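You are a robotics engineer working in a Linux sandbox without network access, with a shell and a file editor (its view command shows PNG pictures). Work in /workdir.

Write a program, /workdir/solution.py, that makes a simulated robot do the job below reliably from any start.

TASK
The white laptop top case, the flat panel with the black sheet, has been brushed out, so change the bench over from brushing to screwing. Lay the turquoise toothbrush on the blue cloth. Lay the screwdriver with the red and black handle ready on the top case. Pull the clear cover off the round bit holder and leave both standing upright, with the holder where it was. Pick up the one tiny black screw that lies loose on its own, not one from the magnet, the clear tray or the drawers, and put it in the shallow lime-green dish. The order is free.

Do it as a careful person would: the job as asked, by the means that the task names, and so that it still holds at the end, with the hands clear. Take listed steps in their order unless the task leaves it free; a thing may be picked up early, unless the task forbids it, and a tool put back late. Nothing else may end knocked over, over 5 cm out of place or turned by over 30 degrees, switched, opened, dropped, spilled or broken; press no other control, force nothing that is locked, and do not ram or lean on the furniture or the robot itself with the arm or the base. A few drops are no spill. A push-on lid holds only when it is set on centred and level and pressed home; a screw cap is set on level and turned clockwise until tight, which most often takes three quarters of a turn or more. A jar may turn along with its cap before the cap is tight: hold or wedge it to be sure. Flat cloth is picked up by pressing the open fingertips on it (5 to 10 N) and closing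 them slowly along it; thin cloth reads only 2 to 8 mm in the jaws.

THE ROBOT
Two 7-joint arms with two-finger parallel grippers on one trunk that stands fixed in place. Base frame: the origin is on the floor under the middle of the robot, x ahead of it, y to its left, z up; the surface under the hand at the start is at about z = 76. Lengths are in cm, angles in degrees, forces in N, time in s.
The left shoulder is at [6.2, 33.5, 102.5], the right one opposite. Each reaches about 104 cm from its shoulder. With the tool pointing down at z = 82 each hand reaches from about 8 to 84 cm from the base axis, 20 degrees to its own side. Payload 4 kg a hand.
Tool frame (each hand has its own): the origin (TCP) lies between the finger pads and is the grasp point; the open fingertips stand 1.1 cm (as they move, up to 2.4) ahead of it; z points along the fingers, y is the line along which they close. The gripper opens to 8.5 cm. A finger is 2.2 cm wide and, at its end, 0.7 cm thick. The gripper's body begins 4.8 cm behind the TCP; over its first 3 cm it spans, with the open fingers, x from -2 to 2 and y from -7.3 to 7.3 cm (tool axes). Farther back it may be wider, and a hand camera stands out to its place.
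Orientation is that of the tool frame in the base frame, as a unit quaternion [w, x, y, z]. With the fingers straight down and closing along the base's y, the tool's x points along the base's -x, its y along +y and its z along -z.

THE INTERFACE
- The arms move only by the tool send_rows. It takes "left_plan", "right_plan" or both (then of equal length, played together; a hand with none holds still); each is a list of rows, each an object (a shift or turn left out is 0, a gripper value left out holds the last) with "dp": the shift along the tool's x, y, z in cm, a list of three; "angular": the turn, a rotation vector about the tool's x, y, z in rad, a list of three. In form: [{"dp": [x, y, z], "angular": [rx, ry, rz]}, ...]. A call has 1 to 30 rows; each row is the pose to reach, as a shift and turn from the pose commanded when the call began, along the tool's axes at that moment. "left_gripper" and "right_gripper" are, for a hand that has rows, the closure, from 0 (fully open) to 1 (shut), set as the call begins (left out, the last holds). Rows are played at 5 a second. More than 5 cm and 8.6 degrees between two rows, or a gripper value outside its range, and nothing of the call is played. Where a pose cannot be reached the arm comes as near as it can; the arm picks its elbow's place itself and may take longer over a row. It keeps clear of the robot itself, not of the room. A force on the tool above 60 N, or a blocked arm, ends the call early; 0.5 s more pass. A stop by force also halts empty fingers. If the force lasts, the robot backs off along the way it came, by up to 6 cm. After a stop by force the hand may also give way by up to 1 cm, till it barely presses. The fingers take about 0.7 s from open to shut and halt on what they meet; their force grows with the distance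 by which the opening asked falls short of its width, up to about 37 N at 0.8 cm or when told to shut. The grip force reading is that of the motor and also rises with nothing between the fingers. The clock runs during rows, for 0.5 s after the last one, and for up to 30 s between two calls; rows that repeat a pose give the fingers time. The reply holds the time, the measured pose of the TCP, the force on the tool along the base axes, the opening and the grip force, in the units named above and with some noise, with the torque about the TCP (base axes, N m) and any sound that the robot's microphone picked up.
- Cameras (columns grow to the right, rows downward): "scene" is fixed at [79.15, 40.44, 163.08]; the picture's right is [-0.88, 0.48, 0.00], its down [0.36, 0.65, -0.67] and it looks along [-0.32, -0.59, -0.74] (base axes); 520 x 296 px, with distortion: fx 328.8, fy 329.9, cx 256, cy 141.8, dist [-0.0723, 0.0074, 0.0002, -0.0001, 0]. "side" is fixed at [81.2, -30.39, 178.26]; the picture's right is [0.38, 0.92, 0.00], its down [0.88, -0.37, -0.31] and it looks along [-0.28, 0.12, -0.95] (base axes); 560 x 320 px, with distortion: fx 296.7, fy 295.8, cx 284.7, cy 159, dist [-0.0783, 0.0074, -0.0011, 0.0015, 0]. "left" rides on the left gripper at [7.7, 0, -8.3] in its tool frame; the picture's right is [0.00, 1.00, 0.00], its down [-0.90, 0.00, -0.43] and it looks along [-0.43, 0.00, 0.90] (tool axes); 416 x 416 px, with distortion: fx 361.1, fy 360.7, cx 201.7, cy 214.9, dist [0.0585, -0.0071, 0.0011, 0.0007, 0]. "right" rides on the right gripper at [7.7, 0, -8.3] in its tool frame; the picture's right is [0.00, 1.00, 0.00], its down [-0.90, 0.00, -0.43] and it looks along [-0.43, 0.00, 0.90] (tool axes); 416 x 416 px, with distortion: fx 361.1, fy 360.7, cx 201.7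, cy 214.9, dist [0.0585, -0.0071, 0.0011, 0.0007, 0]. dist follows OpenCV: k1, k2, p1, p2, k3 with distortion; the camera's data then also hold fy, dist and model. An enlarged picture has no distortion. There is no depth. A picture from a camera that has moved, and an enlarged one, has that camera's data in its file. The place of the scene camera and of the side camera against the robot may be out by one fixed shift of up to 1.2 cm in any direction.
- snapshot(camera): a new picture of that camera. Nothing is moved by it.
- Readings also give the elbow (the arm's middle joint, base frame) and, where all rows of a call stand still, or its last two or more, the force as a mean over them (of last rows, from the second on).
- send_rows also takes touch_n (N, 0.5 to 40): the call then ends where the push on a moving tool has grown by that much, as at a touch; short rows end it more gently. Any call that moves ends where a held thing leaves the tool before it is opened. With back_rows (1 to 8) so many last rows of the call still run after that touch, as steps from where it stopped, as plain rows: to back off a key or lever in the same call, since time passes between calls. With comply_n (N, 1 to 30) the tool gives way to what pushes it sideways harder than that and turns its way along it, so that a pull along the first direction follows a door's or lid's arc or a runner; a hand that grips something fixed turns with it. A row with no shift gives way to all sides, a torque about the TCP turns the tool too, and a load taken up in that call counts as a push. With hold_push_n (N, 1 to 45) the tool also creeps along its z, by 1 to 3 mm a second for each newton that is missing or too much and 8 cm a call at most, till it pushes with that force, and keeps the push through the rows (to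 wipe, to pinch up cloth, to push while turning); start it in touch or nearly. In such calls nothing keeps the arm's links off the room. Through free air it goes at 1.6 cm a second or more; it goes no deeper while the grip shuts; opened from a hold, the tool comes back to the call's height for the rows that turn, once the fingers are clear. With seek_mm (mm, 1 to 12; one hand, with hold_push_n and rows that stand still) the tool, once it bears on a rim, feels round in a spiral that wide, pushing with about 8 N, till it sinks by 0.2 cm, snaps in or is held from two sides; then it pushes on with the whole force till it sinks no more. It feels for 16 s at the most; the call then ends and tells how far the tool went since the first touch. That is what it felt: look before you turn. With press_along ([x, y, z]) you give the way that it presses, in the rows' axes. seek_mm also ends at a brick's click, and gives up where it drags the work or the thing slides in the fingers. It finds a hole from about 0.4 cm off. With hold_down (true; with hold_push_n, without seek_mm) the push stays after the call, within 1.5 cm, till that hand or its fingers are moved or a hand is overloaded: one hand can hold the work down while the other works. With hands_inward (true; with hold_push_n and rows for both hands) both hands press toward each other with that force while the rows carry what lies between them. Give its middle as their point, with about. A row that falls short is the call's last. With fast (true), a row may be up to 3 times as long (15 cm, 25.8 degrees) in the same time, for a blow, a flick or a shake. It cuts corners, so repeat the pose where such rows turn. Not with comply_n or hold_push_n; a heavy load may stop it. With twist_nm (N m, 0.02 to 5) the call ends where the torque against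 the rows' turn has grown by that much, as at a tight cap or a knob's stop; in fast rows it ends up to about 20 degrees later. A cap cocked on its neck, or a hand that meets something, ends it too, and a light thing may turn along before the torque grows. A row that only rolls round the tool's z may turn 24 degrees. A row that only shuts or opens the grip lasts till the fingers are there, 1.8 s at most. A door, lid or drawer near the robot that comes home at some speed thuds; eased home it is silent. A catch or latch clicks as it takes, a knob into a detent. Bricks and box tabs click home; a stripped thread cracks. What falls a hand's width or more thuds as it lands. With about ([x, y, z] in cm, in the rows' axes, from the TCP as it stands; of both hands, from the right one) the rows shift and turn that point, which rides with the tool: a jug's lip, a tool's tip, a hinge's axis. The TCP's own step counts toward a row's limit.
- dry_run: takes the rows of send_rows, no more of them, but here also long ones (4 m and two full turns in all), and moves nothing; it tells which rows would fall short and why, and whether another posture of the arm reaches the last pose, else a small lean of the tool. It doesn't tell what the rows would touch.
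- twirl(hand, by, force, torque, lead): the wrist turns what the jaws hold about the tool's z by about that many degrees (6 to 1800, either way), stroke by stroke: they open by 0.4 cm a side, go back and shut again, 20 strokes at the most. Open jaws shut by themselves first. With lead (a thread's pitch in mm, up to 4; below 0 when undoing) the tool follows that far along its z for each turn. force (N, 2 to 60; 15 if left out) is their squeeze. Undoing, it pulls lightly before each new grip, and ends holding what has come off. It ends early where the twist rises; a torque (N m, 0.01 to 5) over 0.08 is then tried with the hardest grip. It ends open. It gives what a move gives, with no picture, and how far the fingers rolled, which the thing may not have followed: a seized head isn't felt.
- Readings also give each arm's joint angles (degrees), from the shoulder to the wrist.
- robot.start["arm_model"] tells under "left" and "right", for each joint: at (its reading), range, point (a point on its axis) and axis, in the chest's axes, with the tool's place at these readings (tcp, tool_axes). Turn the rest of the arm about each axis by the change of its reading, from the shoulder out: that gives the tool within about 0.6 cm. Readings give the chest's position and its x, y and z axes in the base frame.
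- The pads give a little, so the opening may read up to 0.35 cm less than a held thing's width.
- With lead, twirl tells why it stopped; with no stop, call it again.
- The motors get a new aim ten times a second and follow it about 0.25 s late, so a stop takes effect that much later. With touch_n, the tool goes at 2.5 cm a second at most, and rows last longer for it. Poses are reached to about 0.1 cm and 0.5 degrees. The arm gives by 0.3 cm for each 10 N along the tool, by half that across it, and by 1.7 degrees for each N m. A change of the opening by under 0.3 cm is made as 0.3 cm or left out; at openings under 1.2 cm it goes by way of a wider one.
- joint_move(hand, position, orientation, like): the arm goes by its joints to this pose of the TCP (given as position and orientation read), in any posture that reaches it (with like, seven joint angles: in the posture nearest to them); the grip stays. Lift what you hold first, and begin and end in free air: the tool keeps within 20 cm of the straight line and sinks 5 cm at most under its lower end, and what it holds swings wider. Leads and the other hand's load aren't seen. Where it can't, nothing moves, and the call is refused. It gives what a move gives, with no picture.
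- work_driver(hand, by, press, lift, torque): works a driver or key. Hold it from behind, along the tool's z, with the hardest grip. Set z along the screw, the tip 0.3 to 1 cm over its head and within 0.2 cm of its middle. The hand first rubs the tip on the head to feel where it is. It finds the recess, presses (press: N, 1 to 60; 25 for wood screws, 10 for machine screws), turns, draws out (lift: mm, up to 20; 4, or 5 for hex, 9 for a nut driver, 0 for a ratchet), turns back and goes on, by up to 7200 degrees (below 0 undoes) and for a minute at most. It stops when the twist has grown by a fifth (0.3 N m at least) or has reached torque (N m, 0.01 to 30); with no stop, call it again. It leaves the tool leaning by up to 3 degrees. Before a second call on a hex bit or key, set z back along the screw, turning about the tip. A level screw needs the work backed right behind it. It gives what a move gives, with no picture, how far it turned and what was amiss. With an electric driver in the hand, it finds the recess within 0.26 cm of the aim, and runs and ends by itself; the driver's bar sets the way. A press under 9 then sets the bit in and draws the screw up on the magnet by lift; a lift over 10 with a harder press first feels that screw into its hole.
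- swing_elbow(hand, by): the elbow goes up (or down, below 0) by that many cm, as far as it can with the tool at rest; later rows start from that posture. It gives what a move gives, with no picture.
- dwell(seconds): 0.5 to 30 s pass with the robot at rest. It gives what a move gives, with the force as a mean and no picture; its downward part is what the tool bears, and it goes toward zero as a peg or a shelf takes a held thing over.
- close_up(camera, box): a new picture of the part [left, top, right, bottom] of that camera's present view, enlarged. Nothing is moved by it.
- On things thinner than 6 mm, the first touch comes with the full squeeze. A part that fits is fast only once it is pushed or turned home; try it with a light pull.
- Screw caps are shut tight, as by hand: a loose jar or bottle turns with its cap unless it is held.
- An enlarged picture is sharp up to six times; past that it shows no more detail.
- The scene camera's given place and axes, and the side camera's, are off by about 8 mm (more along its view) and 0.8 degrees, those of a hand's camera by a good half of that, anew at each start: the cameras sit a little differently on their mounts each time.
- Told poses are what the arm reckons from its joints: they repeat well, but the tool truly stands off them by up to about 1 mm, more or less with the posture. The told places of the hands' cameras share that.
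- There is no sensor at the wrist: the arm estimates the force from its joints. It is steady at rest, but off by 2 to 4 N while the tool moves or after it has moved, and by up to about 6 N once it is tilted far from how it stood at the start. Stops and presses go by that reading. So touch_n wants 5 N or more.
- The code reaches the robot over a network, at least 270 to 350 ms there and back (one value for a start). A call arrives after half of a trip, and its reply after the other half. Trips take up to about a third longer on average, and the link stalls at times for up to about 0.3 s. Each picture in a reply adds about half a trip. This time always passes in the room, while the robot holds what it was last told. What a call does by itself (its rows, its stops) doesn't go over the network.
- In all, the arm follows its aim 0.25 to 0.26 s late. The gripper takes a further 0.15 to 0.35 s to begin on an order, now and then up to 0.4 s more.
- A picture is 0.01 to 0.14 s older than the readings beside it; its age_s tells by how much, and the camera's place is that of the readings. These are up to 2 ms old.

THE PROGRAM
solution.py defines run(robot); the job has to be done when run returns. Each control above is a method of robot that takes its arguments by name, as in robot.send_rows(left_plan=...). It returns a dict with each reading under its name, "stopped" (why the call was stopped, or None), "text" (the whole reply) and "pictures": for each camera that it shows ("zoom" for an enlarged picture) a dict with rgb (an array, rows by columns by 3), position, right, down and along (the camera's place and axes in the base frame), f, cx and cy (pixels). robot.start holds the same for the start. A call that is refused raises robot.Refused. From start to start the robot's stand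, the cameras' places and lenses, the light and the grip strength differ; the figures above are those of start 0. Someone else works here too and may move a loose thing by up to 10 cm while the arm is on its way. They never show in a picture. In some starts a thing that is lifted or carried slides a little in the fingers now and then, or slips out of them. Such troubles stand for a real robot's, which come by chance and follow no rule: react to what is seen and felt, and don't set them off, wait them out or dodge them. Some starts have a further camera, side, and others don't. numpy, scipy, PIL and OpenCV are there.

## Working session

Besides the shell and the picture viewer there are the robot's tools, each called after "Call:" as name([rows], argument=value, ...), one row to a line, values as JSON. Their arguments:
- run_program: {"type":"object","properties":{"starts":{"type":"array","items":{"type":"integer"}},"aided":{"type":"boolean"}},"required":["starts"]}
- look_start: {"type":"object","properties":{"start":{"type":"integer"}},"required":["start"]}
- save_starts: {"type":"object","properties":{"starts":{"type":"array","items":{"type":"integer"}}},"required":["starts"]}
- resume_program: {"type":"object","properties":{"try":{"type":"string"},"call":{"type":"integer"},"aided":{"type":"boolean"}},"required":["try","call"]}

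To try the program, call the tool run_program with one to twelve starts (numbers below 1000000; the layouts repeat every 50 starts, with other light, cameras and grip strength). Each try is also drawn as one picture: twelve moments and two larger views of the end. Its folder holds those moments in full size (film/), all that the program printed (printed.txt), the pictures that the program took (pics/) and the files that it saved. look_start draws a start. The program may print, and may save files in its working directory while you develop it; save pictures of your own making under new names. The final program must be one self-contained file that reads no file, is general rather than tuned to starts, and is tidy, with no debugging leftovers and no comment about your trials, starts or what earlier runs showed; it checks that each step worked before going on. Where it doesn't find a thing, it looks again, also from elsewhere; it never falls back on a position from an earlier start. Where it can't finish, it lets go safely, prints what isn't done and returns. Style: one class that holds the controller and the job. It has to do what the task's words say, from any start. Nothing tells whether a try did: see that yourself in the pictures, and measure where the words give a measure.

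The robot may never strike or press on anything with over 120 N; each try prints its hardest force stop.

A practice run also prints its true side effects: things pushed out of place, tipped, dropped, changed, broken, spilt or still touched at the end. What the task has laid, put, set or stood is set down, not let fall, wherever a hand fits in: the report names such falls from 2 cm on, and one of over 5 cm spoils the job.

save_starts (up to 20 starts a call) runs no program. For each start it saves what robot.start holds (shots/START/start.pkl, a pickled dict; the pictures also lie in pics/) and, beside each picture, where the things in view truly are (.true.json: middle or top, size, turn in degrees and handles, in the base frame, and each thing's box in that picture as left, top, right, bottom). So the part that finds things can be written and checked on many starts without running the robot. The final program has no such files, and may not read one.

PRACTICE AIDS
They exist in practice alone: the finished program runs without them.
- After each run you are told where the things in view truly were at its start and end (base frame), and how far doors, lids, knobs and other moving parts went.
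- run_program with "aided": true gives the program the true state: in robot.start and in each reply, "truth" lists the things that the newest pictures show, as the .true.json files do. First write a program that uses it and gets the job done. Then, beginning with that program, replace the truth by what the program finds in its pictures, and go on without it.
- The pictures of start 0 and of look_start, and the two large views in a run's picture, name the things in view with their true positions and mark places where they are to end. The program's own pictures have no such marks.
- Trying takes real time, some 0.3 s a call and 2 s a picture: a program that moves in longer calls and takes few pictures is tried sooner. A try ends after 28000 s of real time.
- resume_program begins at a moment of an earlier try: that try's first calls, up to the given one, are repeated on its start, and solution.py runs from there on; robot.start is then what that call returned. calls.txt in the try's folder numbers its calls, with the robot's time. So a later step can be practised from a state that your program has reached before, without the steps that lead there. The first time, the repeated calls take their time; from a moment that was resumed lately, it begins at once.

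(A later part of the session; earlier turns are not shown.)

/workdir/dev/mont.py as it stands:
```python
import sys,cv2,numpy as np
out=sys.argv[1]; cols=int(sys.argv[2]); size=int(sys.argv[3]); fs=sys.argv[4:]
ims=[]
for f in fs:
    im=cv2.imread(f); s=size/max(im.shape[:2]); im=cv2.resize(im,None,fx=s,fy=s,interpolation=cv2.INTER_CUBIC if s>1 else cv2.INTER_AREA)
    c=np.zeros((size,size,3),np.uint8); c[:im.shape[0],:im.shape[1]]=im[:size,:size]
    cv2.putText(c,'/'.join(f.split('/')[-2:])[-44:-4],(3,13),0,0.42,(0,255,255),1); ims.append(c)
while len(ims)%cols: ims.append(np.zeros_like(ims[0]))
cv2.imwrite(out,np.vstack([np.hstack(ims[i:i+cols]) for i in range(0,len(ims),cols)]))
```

Call:
run_program(starts=[7,4,6,3], aided=true)

```text
start 7: the program ran to its end; ended at 209 s after 121 calls; force stops 0; side effects: none; picture: runs/008_start7/film.png
truly, at the start (base frame, cm): old toothbrush middle [76.0, -29.3, 77.3], turned 37.0 degrees; microfibre cloth middle [57.3, 3.8, 76.3], its own corners [[48.4, 12.0, 76.3], [49.1, -4.6, 76.3], [65.7, -4.2, 76.3], [65.1, 12.4, 76.3]], 100% lying open; red precision screwdriver middle [67.1, -12.0, 76.8], turned -90.0 degrees; laptop top case middle [88.3, -22.1, 76.8], turned -93.0 degrees; bit holder middle [51.0, -50.0, 78.3], turned -90.0 degrees; green parts dish middle [55.0, -32.0, 76.9], turned -90.0 degrees; clear bit cover middle [51.0, -50.0, 82.9], turned -90.0 degrees
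truly, at the end (base frame, cm): old toothbrush middle [57.2, 3.8, 77.3], turned 45.0 degrees; microfibre cloth middle [57.3, 3.7, 76.3], its own corners [[48.4, 12.0, 76.3], [49.1, -4.5, 76.3], [65.6, -4.2, 76.3], [65.0, 12.3, 76.3]], 100% lying open; red precision screwdriver middle [88.3, -14.6, 77.5], turned -77.0 degrees; laptop top case middle [88.3, -22.1, 76.8], turned -93.0 degrees; bit holder middle [51.0, -50.0, 78.3], turned -91.0 degrees; bracket screw middle [54.9, -32.2, 76.6], turned -90.0 degrees; green parts dish middle [55.0, -32.2, 76.9], turned -90.0 degrees; clear bit cover middle [43.6, -45.6, 80.1], turned -91.0 degrees; driver bit middle [51.1, -48.6, 80.9], turned -91.0 degrees; driver bit middle [52.0, -49.0, 80.9], turned -91.0 degrees; driver bit middle [50.1, -49.0, 80.9], turned -91.0 degrees; driver bit middle [52.4, -50.0, 80.9], turned -91.0 degrees; driver bit middle [49.6, -50.0, 80.9], turned -91.0 degrees; driver bit middle [52.0, -51.0, 80.9], turned -91.0 degrees; driver bit middle [50.0, -50.9, 80.9], turned -91.0 degrees; driver bit middle [51.0, -51.4, 80.9], turned -91.0 degrees
truly, parts that move: laptop fan turns from 0 (shut) to 360 (open) degrees: -0 at the start, -0 to -0 on the way, -0 at the end; laptop lid turns from 0 (shut) to 130 (open) degrees: 108.5 at the start, 108.5 to 108.5 on the way, 108.5 at the end; spray button slides from 0 (shut) to 2 (open) mm: -0 at the start, -0 to -0 on the way, -0 at the end; top tower drawer slides from 0 (shut) to 95 (open) mm: 0 at the start, 0 to 0 on the way, 0 at the end; fourth tower drawer slides from 0 (shut) to 95 (open) mm: 0 at the start, 0 to 0 on the way, 0 at the end; third tower drawer slides from 0 (shut) to 95 (open) mm: 0 at the start, 0 to 0 on the way, 0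 at the end; second tower drawer slides from 0 (shut) to 95 (open) mm: 56 at the start, 56 to 56 on the way, 56 at the end
 0.5] w 3.03 0.0 None [17.7, 58.7, 12.8, 56.9, -19.8, 31.2, 12.8] t 171.8
move right [ 79.94 -23.26  98.72] err [-0.01 -0.12 -0.11] 0.32 F [-1.1, -2.7, 0.3] w 8.53 0.0 None [14.2, 39.2, 13.3, 74.2, -18.7, 30.2, 14.1] t 174.4
move right [ 51.64 -32.1   90.19] err [-0.09  0.01  0.04] 0.25 F [0.9, -1.3, 0.5] w 8.53 0.1 None [8.7, 17.2, 10.2, 124.4, -17.8, 13.5, 18.5] t 177.5
move right [ 69.67 -42.53  90.19] err [ 0.01 -0.06 -0.02] 0.7 F [0.9, -2.4, -1.3] w 8.53 0.0 None [1.8, 37.5, 17.1, 88.1, -20.5, 31.6, 17.0] t 180.3
move right [ 73.  -43.   82.1] err [ 0.08  0.04 -0.02] 0.26 F [-1.5, -3.9, -1.6] w 1.73 0.1 None [-3.1, 63.1, 17.0, 43.6, -15.8, 74.7, 15.1] t 183.8
move right [ 73.  -43.   79.1] err [-0.05 -0.03  0.  ] 0.32 F [-1.2, -3.1, -1.5] w 1.73 0.1 None [-3.3, 65.0, 16.6, 45.0, -16.0, 71.7, 15.4] t 185.7
move right [ 73.  -43.   77.9] err [ 0.   -0.01  0.67] 0.26 F [-1.1, -3.8, 1.3] w 1.73 0.1  row 13 (right hand): the force on the tool changed by as mu [-3.3, 65.4, 16.5, 45.1, -16.0, 71.1, 15.4] t 189.2
move right [ 73.   -43.01  78.57] err [0.08 0.11 0.02] 0.11 F [-1.0, -4.1, 0.3] w 0.48 28.2 None [-3.2, 65.4, 16.5, 45.0, -16.0, 71.2, 15.3] t 192.2
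move right [ 73.  -43.   81.6] err [-0.01 -0.05  0.01] 0.49 F [-1.4, -2.0, -0.6] w 0.48 29.0 None [-3.2, 63.4, 16.7, 43.6, -15.1, 74.5, 15.3] t 194.4
  CHANGE sz bracket screw [73.0, -42.9, 76.4] -> [72.9, -43.1, 79.4] -90.0 4
move right [ 55.  -32.   81.5] err [-0.01  0.04 -0.07] 0.43 F [-0.5, -3.7, -0.1] w 0.48 28.6 None [11.3, 40.2, 15.8, 96.2, -13.8, 45.4, 10.5] t 198.0
move right [ 55.  -32.   79.3] err [0.06 0.   0.03] 0.53 F [-1.1, -5.7, -0.3] w 0.48 28.7 None [10.0, 42.4, 14.5, 96.6, -14.9, 43.1, 11.7] t 199.1
move right [ 55. -32.  78.] err [-0.02  0.    0.83] 0.58 F [-0.8, -4.6, -0.3] w 0.48 28.4  row 12 (right hand): the force on the tool changed by as mu [9.8, 42.9, 14.2, 96.9, -14.9, 42.3, 12.2] t 202.3
move right [ 54.98 -32.    78.83] err [0.01 0.   0.  ] 0.0 F [-0.5, -4.6, -0.9] w 2.07 0.0 None [9.8, 42.9, 14.2, 96.9, -14.9, 42.3, 12.2] t 204.4
  CHANGE sz green parts dish [55.0, -32.0, 76.9] -> [55.0, -32.2, 76.9] -90.0 0
  CHANGE sz bracket screw [72.9, -43.1, 79.4] -> [54.9, -32.2, 76.6] -90.0 0
move right [ 55. -32.  84.] err [-0.02  0.07  0.05] 0.41 F [0.6, -2.9, -1.0] w 2.07 0.1 None [11.4, 37.6, 16.0, 95.2, -12.8, 48.6, 9.8] t 206.1
move right [ 51.64 -32.1   87.19] err [ 0.01  0.01 -0.04] 0.61 F [-0.1, -2.4, -0.6] w 8.53 0.0 None [5.9, 21.5, 6.3, 125.9, -19.0, 7.8, 19.2] t 207.8

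start 4: the program ran to its end; ended at 204 s after 121 calls; force stops 0; side effects: none; picture: runs/008_start4/film.png
truly, at the start (base frame, cm): old toothbrush middle [81.0, -24.3, 77.3], turned 37.0 degrees; microfibre cloth middle [62.3, 8.8, 76.3], its own corners [[53.4, 17.0, 76.3], [54.1, 0.4, 76.3], [70.7, 0.8, 76.3], [70.1, 17.4, 76.3]], 100% lying open; red precision screwdriver middle [72.1, -7.0, 76.8], turned -90.0 degrees; laptop top case middle [93.3, -17.1, 76.8], turned -93.0 degrees; bit holder middle [56.0, -45.0, 78.3], turned -90.0 degrees; green parts dish middle [60.0, -27.0, 76.9], turned -90.0 degrees; clear bit cover middle [56.0, -45.0, 82.9], turned -90.0 degrees; touchpad bracket middle [79.8, -4.8, 76.2], turned -94.0 degrees
truly, at the end (base frame, cm): old toothbrush middle [62.1, 8.7, 77.3], turned 46.0 degrees; microfibre cloth middle [62.2, 8.6, 76.3], its own corners [[53.4, 16.8, 76.3], [54.1, 0.4, 76.3], [70.7, 0.7, 76.3], [69.8, 17.3, 76.3]], 100% lying open; red precision screwdriver middle [93.4, -9.5, 77.5], turned -75.0 degrees; laptop top case middle [93.3, -17.1, 76.8], turned -93.0 degrees; bit holder middle [56.0, -45.1, 78.3], turned -90.0 degrees; bracket screw middle [60.0, -26.9, 76.6], turned -90.0 degrees; green parts dish middle [60.0, -27.0, 76.9], turned -90.0 degrees; clear bit cover middle [48.6, -40.5, 80.1], turned -90.0 degrees; driver bit middle [56.0, -43.7, 80.9], turned -90.0 degrees; driver bit middle [57.0, -44.1, 80.9], turned -90.0 degrees; driver bit middle [55.0, -44.1, 80.9], turned -90.0 degrees; driver bit middle [57.4, -45.1, 80.9], turned -90.0 degrees; driver bit middle [54.6, -45.1, 80.9], turned -90.0 degrees; driver bit middle [57.0, -46.1, 80.9], turned -90.0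 degrees; driver bit middle [55.1, -46.0, 80.9], turned -90.0 degrees; driver bit middle [56.0, -46.5, 80.9], turned -90.0 degrees
truly, parts that move: laptop fan turns from 0 (shut) to 360 (open) degrees: -0 at the start, -0 to -0 on the way, -0 at the end; laptop lid turns from 0 (shut) to 130 (open) degrees: 108.5 at the start, 108.5 to 108.5 on the way, 108.5 at the end; tape roll turns from 0 (shut) to 360 (open) degrees: -0 at the start, -0 to -0 on the way, -0 at the end; top tower drawer slides from 0 (shut) to 95 (open) mm: 0 at the start, 0 to 0 on the way, 0 at the end; fourth tower drawer slides from 0 (shut) to 95 (open) mm: 0 at the start, 0 to 0 on the way, 0 at the end; third tower drawer slides from 0 (shut) to 95 (open) mm: 0 at the start, 0 to 0 on the way, 0 at the end; second tower drawer slides from 0 (shut) to 95 (open) mm: 56 at the start, 56 to 56 on the way, 56 at the end; bottom tower drawer slides from 0 (shut) to 95 (open) mm: 0 at the start, 0 to 0 on the way, 0 at the end
, 35.7, -40.6, 40.6, 16.2] t 164.5
move right [ 90.98 -10.14  85.79] err [ 0.05 -0.05 -0.01] 0.19 F [1.6, -0.4, 2.8] w 3.0 0.1 None [22.4, 70.8, 32.4, 32.1, -38.2, 47.4, 13.0] t 166.1
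move right [ 85.01 -18.66  98.72] err [0.05 0.01 0.01] 0.3 F [1.5, -0.4, 1.8] w 8.53 0.0 None [23.8, 49.3, 32.8, 58.3, -38.6, 42.4, 22.3] t 168.7
move right [ 56.66 -27.4   90.19] err [-0.06  0.1  -0.05] 0.37 F [0.6, -0.4, 0.9] w 8.53 0.0 None [27.8, 24.2, 28.8, 115.8, -38.6, 20.5, 36.8] t 171.9
move right [ 74.65 -37.79  90.19] err [ 0.07  0.04 -0.04] 0.18 F [-0.1, -1.0, 0.1] w 8.53 0.0 None [14.2, 45.1, 34.2, 78.4, -39.0, 41.0, 27.8] t 175.2
move right [ 78.  -38.   82.1] err [-0.09  0.03 -0.04] 0.28 F [1.6, -0.2, 0.5] w 1.72 0.1 None [0.0, 75.5, 34.3, 15.9, -32.9, 91.3, 9.1] t 178.8
move right [ 78.  -38.   79.1] err [0.13 0.   0.21] 0.43 F [1.7, 0.2, 2.2] w 1.72 0.1 None [0.4, 76.6, 33.6, 18.7, -33.0, 87.6, 9.7] t 180.4
move right [ 78.  -38.   77.9] err [0.05 0.08 0.77] 0.26 F [0.4, 0.1, 1.8] w 1.72 0.1  row 10 (right hand): the force on the tool changed by as mu [0.5, 77.3, 33.7, 18.2, -32.8, 87.7, 9.4] t 183.2
move right [ 78.05 -37.92  78.67] err [-0.06 -0.08  0.  ] 0.16 F [2.8, -0.3, 1.5] w 0.48 36.9 None [0.5, 77.0, 33.6, 18.9, -32.7, 87.2, 9.7] t 187.1
move right [ 78.  -38.   81.6] err [ 0.01 -0.06 -0.01] 0.32 F [1.2, 1.1, 0.3] w 0.48 36.4 None [-0.5, 76.2, 33.4, 14.8, -32.4, 91.5, 8.4] t 189.1
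  CHANGE sz bracket screw [77.9, -38.0, 76.3] -> [78.0, -38.1, 79.3] -90.0 6
move right [ 60.  -27.   81.5] err [-0.04 -0.05 -0.13] 0.41 F [1.2, 0.5, 1.1] w 0.48 36.9 None [25.2, 48.3, 33.8, 85.0, -30.1, 55.7, 17.1] t 192.7
move right [ 60.  -27.   79.3] err [-0.04 -0.04 -0.01] 0.26 F [1.0, 1.1, 0.7] w 0.48 36.9 None [24.5, 50.1, 32.6, 85.6, -31.0, 53.4, 17.7] t 193.8
move right [ 60. -27.  78.] err [-0.02 -0.03  0.9 ] 0.26 F [0.6, 0.1, 1.9] w 0.48 37.0  row 9 (right hand): the force on the tool changed by as muc [24.5, 50.5, 32.5, 85.7, -31.2, 53.0, 17.4] t 196.5
move right [ 59.98 -27.03  78.9 ] err [-0.01  0.   -0.01] 0.0 F [0.8, 0.0, 1.5] w 2.09 0.2 None [24.5, 50.5, 32.5, 85.7, -31.3, 53.0, 17.4] t 198.6
  CHANGE sz bracket screw [78.0, -38.1, 79.3] -> [60.0, -26.9, 76.6] -90.0 0
move right [ 60. -27.  84.] err [ 0.01 -0.01  0.03] 0.32 F [1.4, 0.8, 0.6] w 2.09 0.1 None [25.3, 46.1, 34.2, 83.5, -28.2, 58.9, 15.0] t 200.5
move right [ 56.66 -27.4   87.19] err [ 0.04 -0.06 -0.03] 0.36 F [0.4, 0.2, 1.0] w 8.53 0.0 None [19.4, 26.9, 18.6, 117.0, -40.1, 15.0, 39.5] t 202.7

start 6: the program ran to its end; ended at 201 s after 121 calls; force stops 0; side effects: none; picture: runs/008_start6/film.png
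truly, at the start (base frame, cm): old toothbrush middle [71.0, -19.3, 77.3], turned 37.0 degrees; microfibre cloth middle [52.3, 13.8, 76.3], its own corners [[43.4, 22.0, 76.3], [44.1, 5.4, 76.3], [60.7, 5.8, 76.3], [60.1, 22.4, 76.3]], 100% lying open; red precision screwdriver middle [62.1, -2.0, 76.8], turned -90.0 degrees; laptop top case middle [83.3, -12.1, 76.8], turned -93.0 degrees; bit holder middle [46.0, -40.0, 78.3], turned -90.0 degrees; green parts dish middle [50.0, -22.0, 76.9], turned -90.0 degrees; clear bit cover middle [46.0, -40.0, 82.9], turned -90.0 degrees; driver bit middle [46.0, -38.6, 80.9], turned -90.0 degrees; driver bit middle [47.4, -40.0, 80.9], turned -90.0 degrees; driver bit middle [46.0, -41.4, 80.9], turned -90.0 degrees; laptop fan middle [64.9, -44.8, 77.2], turned to -0.0 degrees (shut 0.0, open 360.0); hard drive middle [70.4, -48.2, 77.8], turned -78.0 degrees; opened laptop middle [66.7, -54.3, 76.9], turned -100.0 degrees
truly, at the end (base frame, cm): old toothbrush middle [52.3, 13.8, 77.3], turned 44.0 degrees; microfibre cloth middle [52.3, 13.8, 76.3], its own corners [[43.4, 22.0, 76.3], [44.1, 5.4, 76.3], [60.7, 5.8, 76.3], [60.1, 22.4, 76.3]], 100% lying open; red precision screwdriver middle [83.5, -4.4, 77.5], turned -69.0 degrees; laptop top case middle [83.3, -12.1, 76.8], turned -93.0 degrees; bit holder middle [46.0, -40.0, 78.3], turned -90.0 degrees; bracket screw middle [50.0, -21.7, 76.6], turned -90.0 degrees; green parts dish middle [50.0, -21.8, 76.9], turned -90.0 degrees; clear bit cover middle [38.5, -35.6, 80.1], turned -90.0 degrees; driver bit middle [46.0, -38.6, 80.9], turned -90.0 degrees; driver bit middle [47.0, -39.0, 80.9], turned -90.0 degrees; driver bit middle [45.0, -39.0, 80.9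], turned -90.0 degrees; driver bit middle [47.4, -40.0, 80.9], turned -90.0 degrees; driver bit middle [44.6, -40.0, 80.9], turned -90.0 degrees; driver bit middle [47.0, -41.0, 80.9], turned -90.0 degrees; driver bit middle [45.0, -41.0, 80.9], turned -90.0 degrees; driver bit middle [46.0, -41.4, 80.9], turned -90.0 degrees
truly, parts that move: laptop fan turns from 0 (shut) to 360 (open) degrees: -0 at the start, -0 to -0 on the way, -0 at the end; laptop lid turns from 0 (shut) to 130 (open) degrees: 108.5 at the start, 108.5 to 108.5 on the way, 108.5 at the end; top tower drawer slides from 0 (shut) to 95 (open) mm: 0 at the start, 0 to 0 on the way, 0 at the end; fourth tower drawer slides from 0 (shut) to 95 (open) mm: 0 at the start, 0 to 0 on the way, 0 at the end; second tower drawer slides from 0 (shut) to 95 (open) mm: 56 at the start, 56 to 56 on the way, 56 at the end; bottom tower drawer slides from 0 (shut) to 95 (open) mm: 0 at the start, 0 to 0 on the way, 0 at the end; third tower drawer slides from 0 (shut) to 95 (open) mm: 0 at the start, 0 to 0 on the way, 0 at the end
] t 161.7
move right [ 75.17 -14.36  98.72] err [-0.01  0.03  0.01] 0.12 F [-2.5, -1.2, 2.8] w 8.52 0.1 None [-140.0, -43.6, -128.6, 79.5, -60.8, 41.8, 44.0] t 164.7
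move right [ 46.75 -22.85  90.19] err [ 0.03  0.18 -0.02] 0.28 F [-2.9, -0.3, 1.9] w 8.52 0.1 None [-127.9, -20.4, -126.8, 128.6, -60.5, 24.0, 63.6] t 168.5
move right [ 64.64 -33.03  90.19] err [-0.07 -0.01  0.07] 0.14 F [-3.1, -0.5, -0.2] w 8.52 0.1 None [-148.9, -41.0, -124.9, 98.9, -60.9, 42.4, 52.0] t 171.9
move right [ 68.  -33.   82.1] err [ 0.03 -0.05 -0.01] 0.47 F [-1.9, -2.0, 0.9] w 1.68 0.0 None [-160.7, -62.8, -126.4, 61.8, -47.2, 75.5, 27.6] t 175.3
move right [ 68.  -33.   79.1] err [ 0.04 -0.07 -0.11] 0.41 F [0.7, 0.0, 1.6] w 1.68 0.1 None [-160.9, -64.8, -127.3, 63.7, -49.4, 72.2, 29.4] t 177.8
move right [ 68.  -33.   77.9] err [-0.01 -0.02  0.68] 0.36 F [-0.6, 0.0, 3.0] w 1.68 0.0  row 10 (right hand): the force on the tool changed by as mu [-161.0, -65.3, -127.4, 63.3, -49.5, 72.5, 29.3] t 180.7
move right [ 67.99 -33.02  78.58] err [0.   0.   0.01] 0.0 F [-0.8, 0.0, 1.9] w 0.48 28.0 None [-161.1, -65.3, -127.4, 63.3, -49.5, 72.5, 29.3] t 183.6
move right [ 68.  -33.   81.6] err [-0.03 -0.03 -0.06] 0.26 F [-0.6, -0.1, 1.8] w 0.48 28.1 None [-160.7, -63.4, -125.9, 62.0, -48.2, 75.5, 28.2] t 186.6
  CHANGE sz bracket screw [68.0, -32.9, 76.4] -> [68.0, -33.0, 79.3] -90.0 0
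move right [ 50.  -22.   81.5] err [ 0.01  0.01 -0.03] 0.16 F [-2.4, 0.1, 0.9] w 0.48 27.9 None [-133.8, -49.1, -122.5, 102.1, -49.0, 57.6, 31.1] t 190.3
move right [ 50.  -22.   79.3] err [ 0.03  0.08 -0.06] 0.11 F [-1.6, 0.4, 2.8] w 0.48 27.6 None [-134.7, -51.3, -124.2, 102.8, -51.4, 55.5, 32.8] t 191.4
move right [ 50. -22.  78.] err [0.03 0.04 0.83] 0.11 F [-3.4, -0.8, 4.1] w 0.48 27.4  row 9 (right hand): the force on the tool changed by as muc [-134.9, -51.7, -124.5, 103.0, -52.0, 55.1, 33.2] t 194.2
move right [ 50.03 -21.96  78.83] err [0. 0. 0.] 0.0 F [-3.2, -0.7, 3.7] w 2.08 0.1 None [-134.9, -51.7, -124.5, 103.0, -52.0, 55.1, 33.2] t 196.2
  CHANGE sz green parts dish [50.0, -22.0, 76.9] -> [50.0, -21.8, 76.9] -90.0 0
  CHANGE sz bracket screw [68.0, -33.0, 79.3] -> [50.0, -21.7, 76.6] -90.0 0
move right [ 50. -22.  84.] err [-0.07 -0.02 -0.01] 0.23 F [-1.3, 1.4, 1.2] w 2.08 0.0 None [-132.4, -47.2, -119.7, 101.0, -46.9, 60.8, 29.7] t 198.2
move right [ 46.75 -22.85  87.19] err [ 0.03 -0.06  0.08] 0.32 F [-0.9, -0.3, 0.4] w 8.52 0.2 None [-135.1, -23.5, -133.8, 131.4, -77.4, 21.6, 80.9] t 200.2

start 3: the program ran to its end; ended at 189 s after 121 calls; force stops 0; side effects: none; picture: runs/008_start3/film.png
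truly, at the start (base frame, cm): old toothbrush middle [71.0, -24.3, 77.3], turned 37.0 degrees; microfibre cloth middle [52.3, 8.8, 76.3], its own corners [[43.4, 17.0, 76.3], [44.1, 0.4, 76.3], [60.7, 0.8, 76.3], [60.1, 17.4, 76.3]], 100% lying open; red precision screwdriver middle [62.1, -7.0, 76.8], turned -90.0 degrees; laptop top case middle [83.3, -17.1, 76.8], turned -93.0 degrees; bit holder middle [46.0, -45.0, 78.3], turned -90.0 degrees; green parts dish middle [50.0, -27.0, 76.9], turned -90.0 degrees; clear bit cover middle [46.0, -45.0, 82.9], turned -90.0 degrees
truly, at the end (base frame, cm): old toothbrush middle [52.2, 8.6, 77.3], turned 44.0 degrees; microfibre cloth middle [52.2, 8.7, 76.3], its own corners [[43.4, 17.0, 76.3], [44.1, 0.4, 76.3], [60.6, 0.8, 76.3], [59.9, 17.3, 76.3]], 100% lying open; red precision screwdriver middle [83.2, -9.6, 77.5], turned -73.0 degrees; laptop top case middle [83.3, -17.1, 76.8], turned -93.0 degrees; bit holder middle [46.0, -44.9, 78.3], turned -90.0 degrees; bracket screw middle [50.1, -27.2, 76.6], turned -129.0 degrees; green parts dish middle [50.0, -27.1, 76.9], turned -90.0 degrees; clear bit cover middle [38.6, -40.5, 80.1], turned -90.0 degrees; driver bit middle [46.0, -43.5, 80.9], turned -90.0 degrees; driver bit middle [47.0, -43.9, 80.9], turned -90.0 degrees; driver bit middle [45.0, -43.9, 80.9], turned -90.0 degrees; driver bit middle [47.4, -44.9, 80.9], turned -90.0 degrees; driver bit middle [44.6, -44.9, 80.9], turned -90.0 degrees; driver bit middle [47.0, -45.9, 80.9], turned -90.0 degrees; driver bit middle [45.0, -45.9, 80.9], turned -90.0 degrees; driver bit middle [46.0, -46.3, 80.9], turned -90.0 degrees
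truly, parts that move: laptop fan turns from 0 (shut) to 360 (open) degrees: -0 at the start, -0 to -0 on the way, -0 at the end; laptop lid turns from 0 (shut) to 130 (open) degrees: 108.5 at the start, 108.5 to 108.5 on the way, 108.5 at the end; tape roll turns from 0 (shut) to 360 (open) degrees: -0 at the start, -0 to -0 on the way, -0 at the end; top tower drawer slides from 0 (shut) to 95 (open) mm: 0 at the start, 0 to 0 on the way, 0 at the end; fourth tower drawer slides from 0 (shut) to 95 (open) mm: 0 at the start, 0 to 0 on the way, 0 at the end; second tower drawer slides from 0 (shut) to 95 (open) mm: 56 at the start, 56 to 56 on the way, 56 at the end; bottom tower drawer slides from 0 (shut) to 95 (open) mm: 0 at the start, 0 to 0 on the way, 0 at the end; third tower drawer slides from 0 (shut) to 95 (open) mm: 0 at the start, 0 to 0 on the way, 0 at the end
.23 F [-0.2, 1.6, 2.1] w 3.04 0.1 None [37.0, 59.5, 45.0, 69.2, -66.0, 37.7, 41.9] t 152.2
move right [ 75.05 -18.86  98.72] err [-0.1  -0.02 -0.03] 0.47 F [-1.0, 1.2, 1.6] w 8.52 0.2 None [41.3, 41.4, 53.2, 85.0, -61.6, 39.4, 44.5] t 155.2
move right [ 46.67 -27.49  90.19] err [ 0.1  -0.07 -0.04] 0.35 F [0.3, 2.4, 0.6] w 8.52 0.1 None [51.5, 17.4, 55.5, 132.8, -60.7, 20.7, 62.9] t 158.8
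move right [ 64.65 -37.76  90.19] err [-0.06 -0.02  0.09] 0.27 F [-1.5, 2.0, 1.4] w 8.52 0.0 None [30.3, 40.3, 56.2, 101.0, -60.6, 41.1, 50.0] t 162.1
move right [ 68.  -38.   82.1] err [-0.05 -0.06 -0.06] 0.36 F [0.1, 0.8, 0.4] w 1.72 0.1 None [17.6, 62.2, 54.4, 64.3, -48.0, 74.6, 31.7] t 165.2
move right [ 68.  -38.   79.1] err [-0.02  0.    0.04] 0.38 F [-0.3, 1.9, 0.5] w 1.72 0.0 None [16.9, 64.2, 52.6, 65.0, -49.1, 72.1, 32.5] t 167.0
move right [ 68.  -38.   77.9] err [0.02 0.07 0.68] 0.38 F [0.3, 0.5, 1.4] w 1.72 0.0  row 13 (right hand): the force on the tool changed by as mu [16.9, 64.6, 52.2, 65.1, -49.2, 71.4, 32.5] t 170.4
move right [ 68.02 -37.93  78.58] err [0. 0. 0.] 0.0 F [-0.6, 1.1, 0.3] w 0.48 28.7 None [16.9, 64.6, 52.2, 65.2, -49.2, 71.4, 32.5] t 172.9
move right [ 68.  -38.   81.6] err [ 0.02 -0.04  0.  ] 0.28 F [-0.3, 0.5, -1.2] w 0.48 28.3 None [17.0, 62.3, 53.0, 63.8, -47.1, 74.2, 31.1] t 175.1
  CHANGE sz bracket screw [68.0, -37.9, 76.4] -> [68.0, -38.0, 79.4] -90.0 20
move right [ 50.  -27.   81.5] err [ 0.05  0.1  -0.12] 0.53 F [0.4, 0.5, 0.0] w 0.48 28.4 None [43.0, 46.3, 55.8, 106.7, -47.5, 53.5, 35.2] t 178.8
move right [ 50.  -27.   79.3] err [-0.05  0.   -0.08] 0.58 F [0.2, -0.3, -0.2] w 0.48 28.6 None [41.7, 48.9, 54.7, 107.2, -50.8, 52.7, 37.6] t 179.8
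move right [ 50. -27.  78.] err [ 0.02 -0.02  0.78] 0.56 F [0.1, 1.2, 0.1] w 0.48 28.2  row 10 (right hand): the force on the tool changed by as mu [41.3, 49.2, 54.0, 107.2, -51.2, 52.1, 37.8] t 182.6
move right [ 50.02 -27.02  78.78] err [0. 0. 0.] 0.0 F [0.1, 1.6, -0.7] w 2.08 0.0 None [41.3, 49.2, 54.0, 107.2, -51.2, 52.1, 37.8] t 184.6
  CHANGE sz bracket screw [68.0, -38.0, 79.4] -> [50.1, -27.2, 76.5] -128.0 63
move right [ 50. -27.  84.] err [-0.05  0.06  0.02] 0.38 F [0.5, -0.1, 0.1] w 2.08 0.1 None [44.1, 43.6, 58.0, 105.7, -44.7, 56.6, 33.5] t 186.5
move right [ 46.68 -27.49  87.19] err [-0.02 -0.02  0.03] 0.21 F [-1.6, 1.6, 0.1] w 8.48 0.0 None [38.0, 19.5, 38.5, 134.9, -76.5, 14.3, 77.7] t 188.3
  CHANGE dish2 bracket screw [50.1, -27.2, 76.5] -> [50.1, -27.2, 76.6] -129.0 64
```

```bash
cd /workdir/runs; sed -n 1,42p 008_start6/printed.txt | cut -c6-190; for s in 7 4 3; do echo; sed -n '1,3p;9,13p;17,25p' 008_start$s/printed.txt | cut -c6-190; done;  cd 008_start7; python3 ../../dev/mont.py /tmp/m.png 4 420 *cal_*png *survey*png *coverside*png *both*png *pulled*png *setl*png *holder2z*png *cover2*png
```

```text
left [ 42.  40. 115.] err [-0.06  0.05  0.  ] 0.38 F [0.6, 0.2, 2.0] w 8.52 0.0 None [-0.8, 7.0, 12.7, 80.0, -1.8, 93.2, 88.5] t 3.9
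right [ 48. -28. 108.] err [-1.25 -0.92 -0.94] 28.15 F [0.0, -1.4, 0.9] w 8.52 0.1 None [-33.2, 61.6, -118.7, 84.8, 60.7, 117.5, 175.5] t 6.8
right [ 46.42 -44.28 110.19] err [ 0.33 15.36 -3.13] 105.49 F [0.0, -1.5, 0.9] w 8.52 0.1 None [-33.2, 61.6, -118.6, 84.8, 60.7, 117.5, 175.4] t 8.5
right [ 74.57 -39.48 110.19] err [-27.86  10.59  -3.22] 114.54 F [-0.3, -1.1, 0.8] w 8.52 0.1 None [-33.3, 61.6, -118.7, 85.4, 60.9, 117.2, 175.6] t 10.2
right [ 72.58  -9.34 110.19] err [-25.83 -19.46  -3.23] 138.74 F [-0.7, -0.7, 0.5] w 8.52 0.0 None [-33.2, 61.6, -118.7, 85.3, 60.9, 117.2, 175.5] t 11.8
right [ 55.72  11.09 110.19] err [ -9.03 -39.59  -3.3 ] 159.25 F [0.4, -1.5, 0.5] w 8.52 0.0 None [-32.8, 61.5, -118.7, 85.8, 61.1, 117.0, 175.7] t 13.5
right [ 44.86 -11.18 110.19] err [  1.76 -17.21  -3.31] 146.97 F [-0.3, -1.8, -0.1] w 8.52 0.0 None [-32.4, 62.0, -119.6, 86.4, 61.7, 117.6, 175.3] t 15.2
right [ 42.68 -39.46  95.19] err [ 3.84 11.1  11.58] 108.57 F [-0.2, -1.7, 0.2] w 8.52 0.1 None [-32.5, 62.1, -119.7, 86.7, 61.6, 117.5, 175.5] t 16.9
right [ 44.24 -49.99  94.17] err [-0.06  0.   -0.  ] 0.14 F [-3.6, -1.7, 0.7] w 8.52 0.0 None [-85.3, 78.5, -80.8, 81.2, 13.7, 83.2, 94.5] t 23.8
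right [ 44.59 -48.02  80.17] err [ 0.03  0.08 -0.01] 0.19 F [-2.5, -2.1, -0.9] w 8.52 0.1 None [-83.8, 90.7, -73.2, 83.5, 22.8, 74.2, 101.2] t 25.8
right [ 45.8  -41.13  78.17] err [-0.02 -0.   -0.01] 0.15 F [-3.4, -2.4, 0.1] w 8.52 0.0 None [-80.8, 91.9, -71.2, 92.5, 24.3, 62.2, 98.0] t 30.1
right [ 45.78 -41.13  78.16] err [ 0.01 -0.05  0.02] 0.0 F [-3.5, -2.4, 0.2] w 4.91 0.1 None [-80.9, 91.9, -71.2, 92.5, 24.2, 62.2, 98.0] t 32.1
right [ 45.79 -41.18  78.18] err [0.03 0.   0.02] 0.11 F [-3.5, -2.4, 0.2] w 4.45 30.7 None [-80.9, 91.8, -71.2, 92.4, 24.2, 62.2, 97.9] t 34.5
left [ 40. -12. 100.] err [-0.12  0.06 -0.04] 0.37 F [0.3, 0.6, 3.0] w 8.52 0.1 None [44.2, 17.7, -6.7, 105.7, -10.1, 22.8, 18.3] t 39.6
left [ 41.45 -31.6   88.52] err [ 0.01 -0.03 -0.01] 0.2 F [-1.1, 0.3, 3.1] w 8.52 0.0 None [50.3, 52.6, -15.9, 105.5, -4.7, -45.3, 15.2] t 42.6
left [ 42.88 -34.23  82.52] err [ 0.05 -0.02  0.02] 0.23 F [-2.7, 1.1, 0.5] w 8.52 0.0 None [51.4, 61.9, -14.8, 97.9, -2.9, -47.1, 15.3] t 44.3
left [ 45.74 -39.51  82.52] err [ 0.04  0.02 -0.01] 0.08 F [-2.9, -0.3, 1.1] w 8.52 0.1 None [53.0, 65.2, -14.0, 84.7, -4.0, -37.4, 16.0] t 48.2
left [ 45.78 -39.49  82.51] err [0.01 0.02 0.02] 0.0 F [-3.0, -0.3, 1.1] w 4.72 0.1 None [52.9, 65.2, -14.1, 84.8, -4.0, -37.5, 16.0] t 50.3
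left [ 45.79 -39.47  82.53] err [-0.04 -0.01  0.01] 0.0 F [-3.4, 0.1, 1.4] w 4.32 23.9 None [52.9, 65.2, -14.1, 84.8, -4.0, -37.5, 16.0] t 52.1
left [ 45.74 -39.51  82.82] err [-0.02  0.05 -0.23] 0.08 F [-3.1, -0.3, -1.1] w 4.32 23.7 None [53.0, 65.1, -14.0, 84.9, -4.1, -37.4, 16.0] t 53.8
ht [45.81, -41.15, 78.24] [-3.4, -2.2, 1.4] 4.45 []
left [ 45.74 -39.51  83.12] err [-0.1   0.    0.15] 0.08 F [-2.4, -0.2, 1.2] w 4.32 23.9 None [53.1, 64.3, -14.0, 85.1, -4.4, -36.9, 16.1] t 55.9
ht [45.81, -41.18, 78.2] [-4.0, -1.7, -0.2] 4.45 ['heard: pop']
left [ 45.74 -39.51  83.72] err [ 0.05 -0.05  0.01] 0.08 F [-2.8, 0.0, 1.6] w 4.32 24.0 None [53.0, 63.9, -14.0, 85.0, -4.4, -36.4, 16.1] t 57.2
ht [45.82, -41.19, 78.2] [-3.8, -1.5, -0.2] 4.45 []
left [ 45.74 -39.51  84.92] err [0.03 0.01 0.06] 0.51 F [-1.3, -1.0, 1.0] w 4.32 23.9 None [52.7, 62.2, -14.1, 85.3, -4.5, -34.5, 16.2] t 58.9
ht [45.81, -41.17, 78.2] [-3.9, -1.3, -0.2] 4.45 []
left [ 45.74 -39.51  86.42] err [-0.03 -0.05  0.05] 0.34 F [-0.9, 0.4, 1.8] w 4.32 24.0 None [53.1, 60.6, -13.9, 85.7, -5.7, -33.9, 16.2] t 60.7
ht [45.81, -41.18, 78.2] [-3.8, -1.3, -0.2] 4.45 []
NGE pulled clear bit cover [46.0, -40.0, 82.9] -> [46.0, -40.1, 86.8] -90.0 0
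left [ 38.24 -35.01  86.42] err [-0.06  0.06 -0.12] 0.27 F [-0.9, -0.7, 2.7] w 4.32 23.5 None [57.6, 55.9, -13.7, 102.1, -10.8, -46.8, 16.8] t 64.5
left [ 38.24 -35.01  80.72] err [ 0.05 -0.03  0.01] 0.17 F [0.2, -0.6, 0.9] w 4.32 23.8 None [57.7, 63.3, -13.3, 100.0, -8.4, -51.8, 15.6] t 67.7
left [ 38.24 -35.01  79.22] err [-0.02  0.    0.5 ] 0.34 F [0.2, 0.1, 3.3] w 4.32 24.2  row 13 (left hand): the force on the tool changed by as muc [57.6, 64.8, -13.4, 99.7, -7.6, -53.2
NGE setl clear bit cover [46.0, -40.1, 86.8] -> [38.5, -35.5, 80.1] -90.0 0
left [ 38.22 -35.01  79.72] err [-0.01  0.01 -0.02] 0.16 F [0.2, 0.0, 2.6] w 8.52 0.0 None [57.6, 64.8, -13.4, 99.7, -7.7, -53.2, 15.1] t 74.0
left [ 34.88 -28.84  81.7 ] err [ 0.   -0.05  0.04] 0.48 F [0.7, -1.2, 0.6] w 8.52 0.1 None [56.9, 59.7, -14.1, 114.2, -7.4, -62.0, 14.1] t 75.9
left [ 40. -12. 100.] err [ 0.05  0.23 -0.1 ] 0.22 F [-0.7, 0.5, 1.0] w 8.52 0.1 None [43.0, 17.7, -7.8, 106.1, -10.3, 22.1, 18.6] t 78.9
left [ 42.  40. 115.] err [-0.04 -0.09  0.05] 0.16 F [1.4, 1.5, 2.4] w 8.52 0.1 None [2.9, 7.1, 16.6, 79.9, -2.1, 93.5, 53.5] t 82.8
right [ 45.82 -41.18  78.2 ] err [0. 0. 0.] 0.11 F [-3.7, -1.5, 0.2] w 8.52 0.1 None [-80.8, 91.8, -71.2, 92.4, 24.2, 62.3, 97.9] t 85.3
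right [ 44.59 -48.02  80.17] err [-0.05 -0.03  0.08] 0.15 F [-2.3, -1.7, -2.0] w 8.52 0.0 None [-83.8, 90.0, -72.5, 83.6, 22.0, 74.0, 101.7] t 87.2
right [ 44.24 -49.99  94.17] err [ 0.01 -0.04 -0.08] 0.35 F [-2.3, 0.6, -0.7] w 8.52 0.1 None [-85.5, 78.4, -80.5, 81.3, 13.5, 82.8, 94.8] t 89.1
right [ 42.68 -39.46  95.19] err [-0.   -0.01  0.1 ] 0.35 F [0.9, -1.0, 1.1] w 8.52 0.2 None [-62.2, 3.9, -52.7, 130.3, 6.5, 21.9, -4.5] t 93.2

left [ 42.  40. 115.] err [-0.02  0.09 -0.05] 0.33 F [-0.8, -0.5, 0.1] w 8.53 0.1 None [3.6, 7.1, 17.9, 80.2, -2.5, 93.2, 89.2] t 4.1
right [ 48. -28. 108.] err [ 0.    0.   -0.04] 0.2 F [-0.4, -3.6, 1.4] w 8.53 0.1 None [45.8, 20.4, 56.9, 83.5, -17.0, 85.3, -79.3] t 7.8
right [ 46.42 -44.28 110.19] err [0.04 0.04 0.  ] 0.37 F [1.3, -1.1, -2.4] w 8.53 0.0 None [49.1, -9.0, 57.2, 106.3, 12.3, 53.2, -10.4] t 11.6
right [ 49.24 -59.99  94.17] err [-0.02 -0.01  0.17] 0.34 F [-1.1, -1.2, 1.8] w 8.53 0.1 None [-53.9, 63.4, 2.1, 50.6, -44.6, 113.3, 136.2] t 32.9
right [ 49.59 -58.02  80.17] err [ 0.    0.02 -0.03] 0.15 F [1.1, -0.9, 1.6] w 8.53 0.1 None [-54.5, 74.3, -2.7, 54.6, -39.1, 100.2, 143.9] t 34.9
right [ 50.8  -51.13  78.17] err [ 0.06 -0.    0.05] 0.24 F [-0.2, -0.9, 0.8] w 8.53 0.0 None [-50.3, 71.3, -3.7, 67.8, -41.4, 89.5, 147.7] t 39.2
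right [ 50.86 -51.13  78.22] err [-0.01 -0.04  0.01] 0.0 F [-0.2, -1.0, 0.8] w 4.93 0.1 None [-50.4, 71.3, -3.6, 67.8, -41.3, 89.6, 147.7] t 41.3
right [ 50.85 -51.17  78.23] err [-0.01  0.    0.  ] 0.16 F [0.1, -1.3, 0.8] w 4.45 31.2 None [-50.4, 71.3, -3.6, 67.7, -41.3, 89.7, 147.6] t 43.2
left [ 50.74 -49.51  82.52] err [ 0.01  0.07 -0.08] 0.28 F [-1.0, 1.8, 0.5] w 8.53 0.1 None [55.6, 75.6, -14.4, 53.7, -9.4, -17.0, 22.9] t 57.1
left [ 50.75 -49.44  82.44] err [ 0.03 -0.05  0.01] 0.65 F [-1.1, 1.6, 0.6] w 4.73 0.2 None [56.3, 75.6, -13.4, 53.5, -10.8, -17.0, 23.0] t 59.2
left [ 50.78 -49.49  82.45] err [-0.04 -0.01  0.02] 0.09 F [-1.5, 1.7, 0.5] w 4.32 30.6 None [56.3, 75.6, -13.4, 53.5, -10.9, -17.0, 23.0] t 61.9
left [ 50.74 -49.51  82.82] err [-0.01  0.06 -0.13] 0.25 F [-1.3, 1.1, 0.8] w 4.32 31.0 None [55.7, 75.4, -14.3, 53.8, -9.6, -16.8, 22.9] t 64.4
ht [50.84, -51.12, 78.23] [-0.2, -1.8, 0.0] 4.45 ['heard: pop']
left [ 50.74 -49.51  83.12] err [ 0.01 -0.04  0.05] 0.36 F [-1.3, 2.2, -1.1] w 4.32 30.7 None [55.9, 75.0, -14.0, 53.8, -9.8, -16.9, 23.0] t 66.6
ht [50.86, -51.16, 78.26] [0.2, -1.6, 0.2] 4.45 []
left [ 50.74 -49.51  83.72] err [ 0.   -0.03  0.07] 0.41 F [-1.7, 1.6, -0.7] w 4.32 31.1 None [55.9, 74.3, -13.8, 54.2, -10.1, -16.7, 23.0] t 67.8
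ht [50.85, -51.13, 78.24] [-0.1, -1.5, 0.5] 4.45 []

left [ 42.  40. 115.] err [-0.04  0.06  0.01] 0.24 F [1.5, 0.9, -1.3] w 8.53 0.0 None [-5.2, 7.0, 7.4, 79.9, -1.0, 93.1, 87.3] t 4.0
right [ 48. -28. 108.] err [ 0.07  0.   -0.01] 0.41 F [1.9, 0.2, 0.7] w 8.53 0.2 None [43.4, 19.7, 53.1, 83.2, -15.6, 85.1, -80.3] t 7.5
right [ 46.42 -44.28 110.19] err [-0.22  0.02 -0.09] 0.29 F [1.2, -0.1, 0.2] w 8.53 0.1 None [46.3, -8.7, 55.1, 106.6, 11.4, 53.1, -9.8] t 11.2
right [ 54.24 -54.99  94.17] err [0.06 0.07 0.01] 0.09 F [1.3, 1.0, 1.4] w 8.53 0.1 None [-47.6, 62.5, 2.6, 53.4, -48.7, 108.5, 133.4] t 31.6
right [ 54.59 -53.02  80.17] err [ 0.08  0.12 -0.11] 0.27 F [0.6, 1.6, 1.8] w 8.53 0.0 None [-46.0, 73.7, 2.7, 56.6, -47.9, 98.1, 143.2] t 33.4
right [ 55.8  -46.13  78.17] err [-0.01 -0.05  0.09] 0.09 F [0.6, 0.2, 0.2] w 8.53 0.0 None [-41.1, 71.2, 2.0, 68.0, -50.7, 89.0, 147.1] t 37.8
right [ 55.79 -46.18  78.26] err [-0.01  0.03 -0.04] 0.43 F [-0.9, 1.1, 0.6] w 4.91 0.0 None [-40.9, 71.0, 2.1, 68.1, -50.6, 88.8, 146.9] t 39.9
right [ 55.78 -46.15  78.22] err [ 0.01 -0.01  0.01] 0.11 F [-0.8, 1.0, 0.7] w 4.44 40.0 None [-40.9, 71.0, 2.1, 68.1, -50.6, 88.8, 146.8] t 41.9
left [ 55.7  -44.53  82.52] err [-0.07 -0.06 -0.04] 0.3 F [2.1, 1.9, -2.0] w 8.53 0.1 None [53.4, 72.8, -8.6, 59.5, -4.4, -19.9, 12.4] t 54.2
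left [ 55.63 -44.59  82.48] err [ 0.02  0.02 -0.04] 0.57 F [4.1, 2.2, -1.7] w 4.72 0.1 None [53.1, 73.0, -9.3, 59.5, -3.8, -20.3, 12.1] t 56.3
left [ 55.65 -44.57  82.44] err [-0.01  0.07  0.02] 0.11 F [2.7, 1.2, -1.6] w 4.35 39.9 None [53.0, 73.0, -9.4, 59.7, -3.7, -20.4, 12.1] t 58.2
left [ 55.7  -44.53  82.82] err [-0.06 -0.03 -0.24] 0.46 F [-0.8, 2.3, -2.1] w 4.33 39.8 None [53.7, 72.7, -8.3, 59.5, -5.1, -19.7, 12.4] t 59.9
ht [55.85, -46.16, 78.25] [4.3, -1.2, 3.1] 4.44 ['heard: pop']
left [ 55.7  -44.53  83.12] err [ 0.02 -0.03  0.1 ] 0.42 F [-1.1, 0.0, -2.8] w 4.33 40.3 None [54.0, 72.1, -7.5, 59.8, -5.7, -19.8, 12.7] t 61.1
ht [55.86, -46.17, 78.24] [2.9, 3.4, 2.3] 4.44 []
left [ 55.7  -44.53  83.72] err [ 0.02 -0.04  0.1 ] 0.57 F [0.5, -0.6, -4.0] w 4.33 40.0 None [53.7, 71.7, -8.2, 60.2, -5.1, -20.3, 12.4] t 62.5
ht [55.86, -46.2, 78.25] [2.9, 2.1, 0.3] 4.44 []

left [ 42.  40. 115.] err [-0.07  0.03  0.  ] 0.26 F [0.6, -1.9, -0.4] w 8.52 0.0 None [3.7, 6.8, 17.7, 80.4, -2.1, 92.9, 88.7] t 4.0
right [ 48. -28. 108.] err [-2.13 -2.14  1.84] 32.26 F [-0.1, 0.3, 0.5] w 8.52 0.0 None [140.0, -57.2, 60.2, 84.9, 55.5, 117.5, 175.2] t 6.7
right [ 46.42 -44.28 110.19] err [-0.57 14.14 -0.31] 108.92 F [-0.5, 0.2, 0.2] w 8.52 0.0 None [140.0, -57.1, 60.2, 84.9, 55.6, 117.5, 175.6] t 8.2
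right [ 44.24 -54.99  94.17] err [ 0.01 -0.01  0.09] 0.28 F [3.4, 2.2, 2.4] w 8.52 0.1 None [92.6, -80.4, 97.4, 73.8, 16.2, 92.2, 96.2] t 22.0
right [ 44.59 -53.02  80.17] err [-0.03 -0.05 -0.1 ] 0.24 F [2.3, 1.5, 2.7] w 8.52 0.1 None [93.0, -92.4, 104.2, 76.9, 25.5, 83.3, 102.9] t 23.9
right [ 45.8  -46.13  78.17] err [-0.02 -0.    0.1 ] 0.24 F [2.2, 2.3, 3.0] w 8.52 0.1 None [94.4, -93.7, 106.0, 87.4, 26.6, 71.5, 99.4] t 28.1
right [ 45.78 -46.13  78.27] err [-0.01 -0.01  0.02] 0.36 F [1.8, 1.5, 4.1] w 4.92 0.0 None [94.5, -93.7, 106.1, 87.3, 26.5, 71.6, 99.2] t 30.0
right [ 45.77 -46.14  78.29] err [ 0.03  0.   -0.01] 0.16 F [2.0, 1.3, 1.7] w 4.44 31.8 None [94.5, -93.7, 106.0, 87.3, 26.6, 71.6, 99.2] t 31.8
left [ 43.04 -39.15  82.52] err [-0.04 -0.02 -0.06] 0.23 F [-1.6, -0.9, -4.5] w 8.52 0.1 None [50.8, 65.3, -20.1, 88.2, -5.4, -40.2, 22.1] t 41.0
left [ 45.75 -44.5   82.52] err [-0.02  0.01  0.05] 0.29 F [-0.3, -0.5, -3.5] w 8.52 0.1 None [53.3, 69.2, -18.4, 73.7, -7.3, -30.0, 23.2] t 44.9
left [ 45.73 -44.49  82.57] err [0.   0.   0.03] 0.55 F [-2.4, -0.3, -3.7] w 4.72 0.1 None [53.4, 69.2, -18.2, 73.8, -7.3, -30.6, 23.3] t 46.9
left [ 45.73 -44.49  82.6 ] err [-0.05  0.01  0.01] 0.16 F [-1.8, 0.6, -4.1] w 4.32 31.3 None [53.4, 69.2, -18.3, 73.9, -7.3, -30.6, 23.3] t 48.7
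left [ 45.75 -44.5   82.82] err [-0.04  0.02 -0.18] 0.27 F [-1.0, 1.0, -5.8] w 4.32 31.5 None [53.0, 69.1, -18.7, 73.7, -6.6, -29.8, 23.1] t 50.2
ht [45.81, -46.14, 78.31] [2.5, 1.8, 3.1] 4.44 []
left [ 45.75 -44.5   83.12] err [ 0.07 -0.05  0.3 ] 0.35 F [-3.5, -2.0, -4.1] w 4.32 31.3 None [52.9, 68.4, -18.7, 73.8, -6.8, -29.2, 23.1] t 51.4
ht [45.85, -46.17, 78.3] [3.5, -0.4, 2.5] 4.44 ['heard: pop']
left [ 45.75 -44.5   83.72] err [ 0.03  0.06 -0.13] 0.43 F [-2.0, -0.3, -4.2] w 4.32 31.3 None [53.6, 68.0, -17.8, 74.2, -8.2, -29.8, 23.5] t 52.6
```

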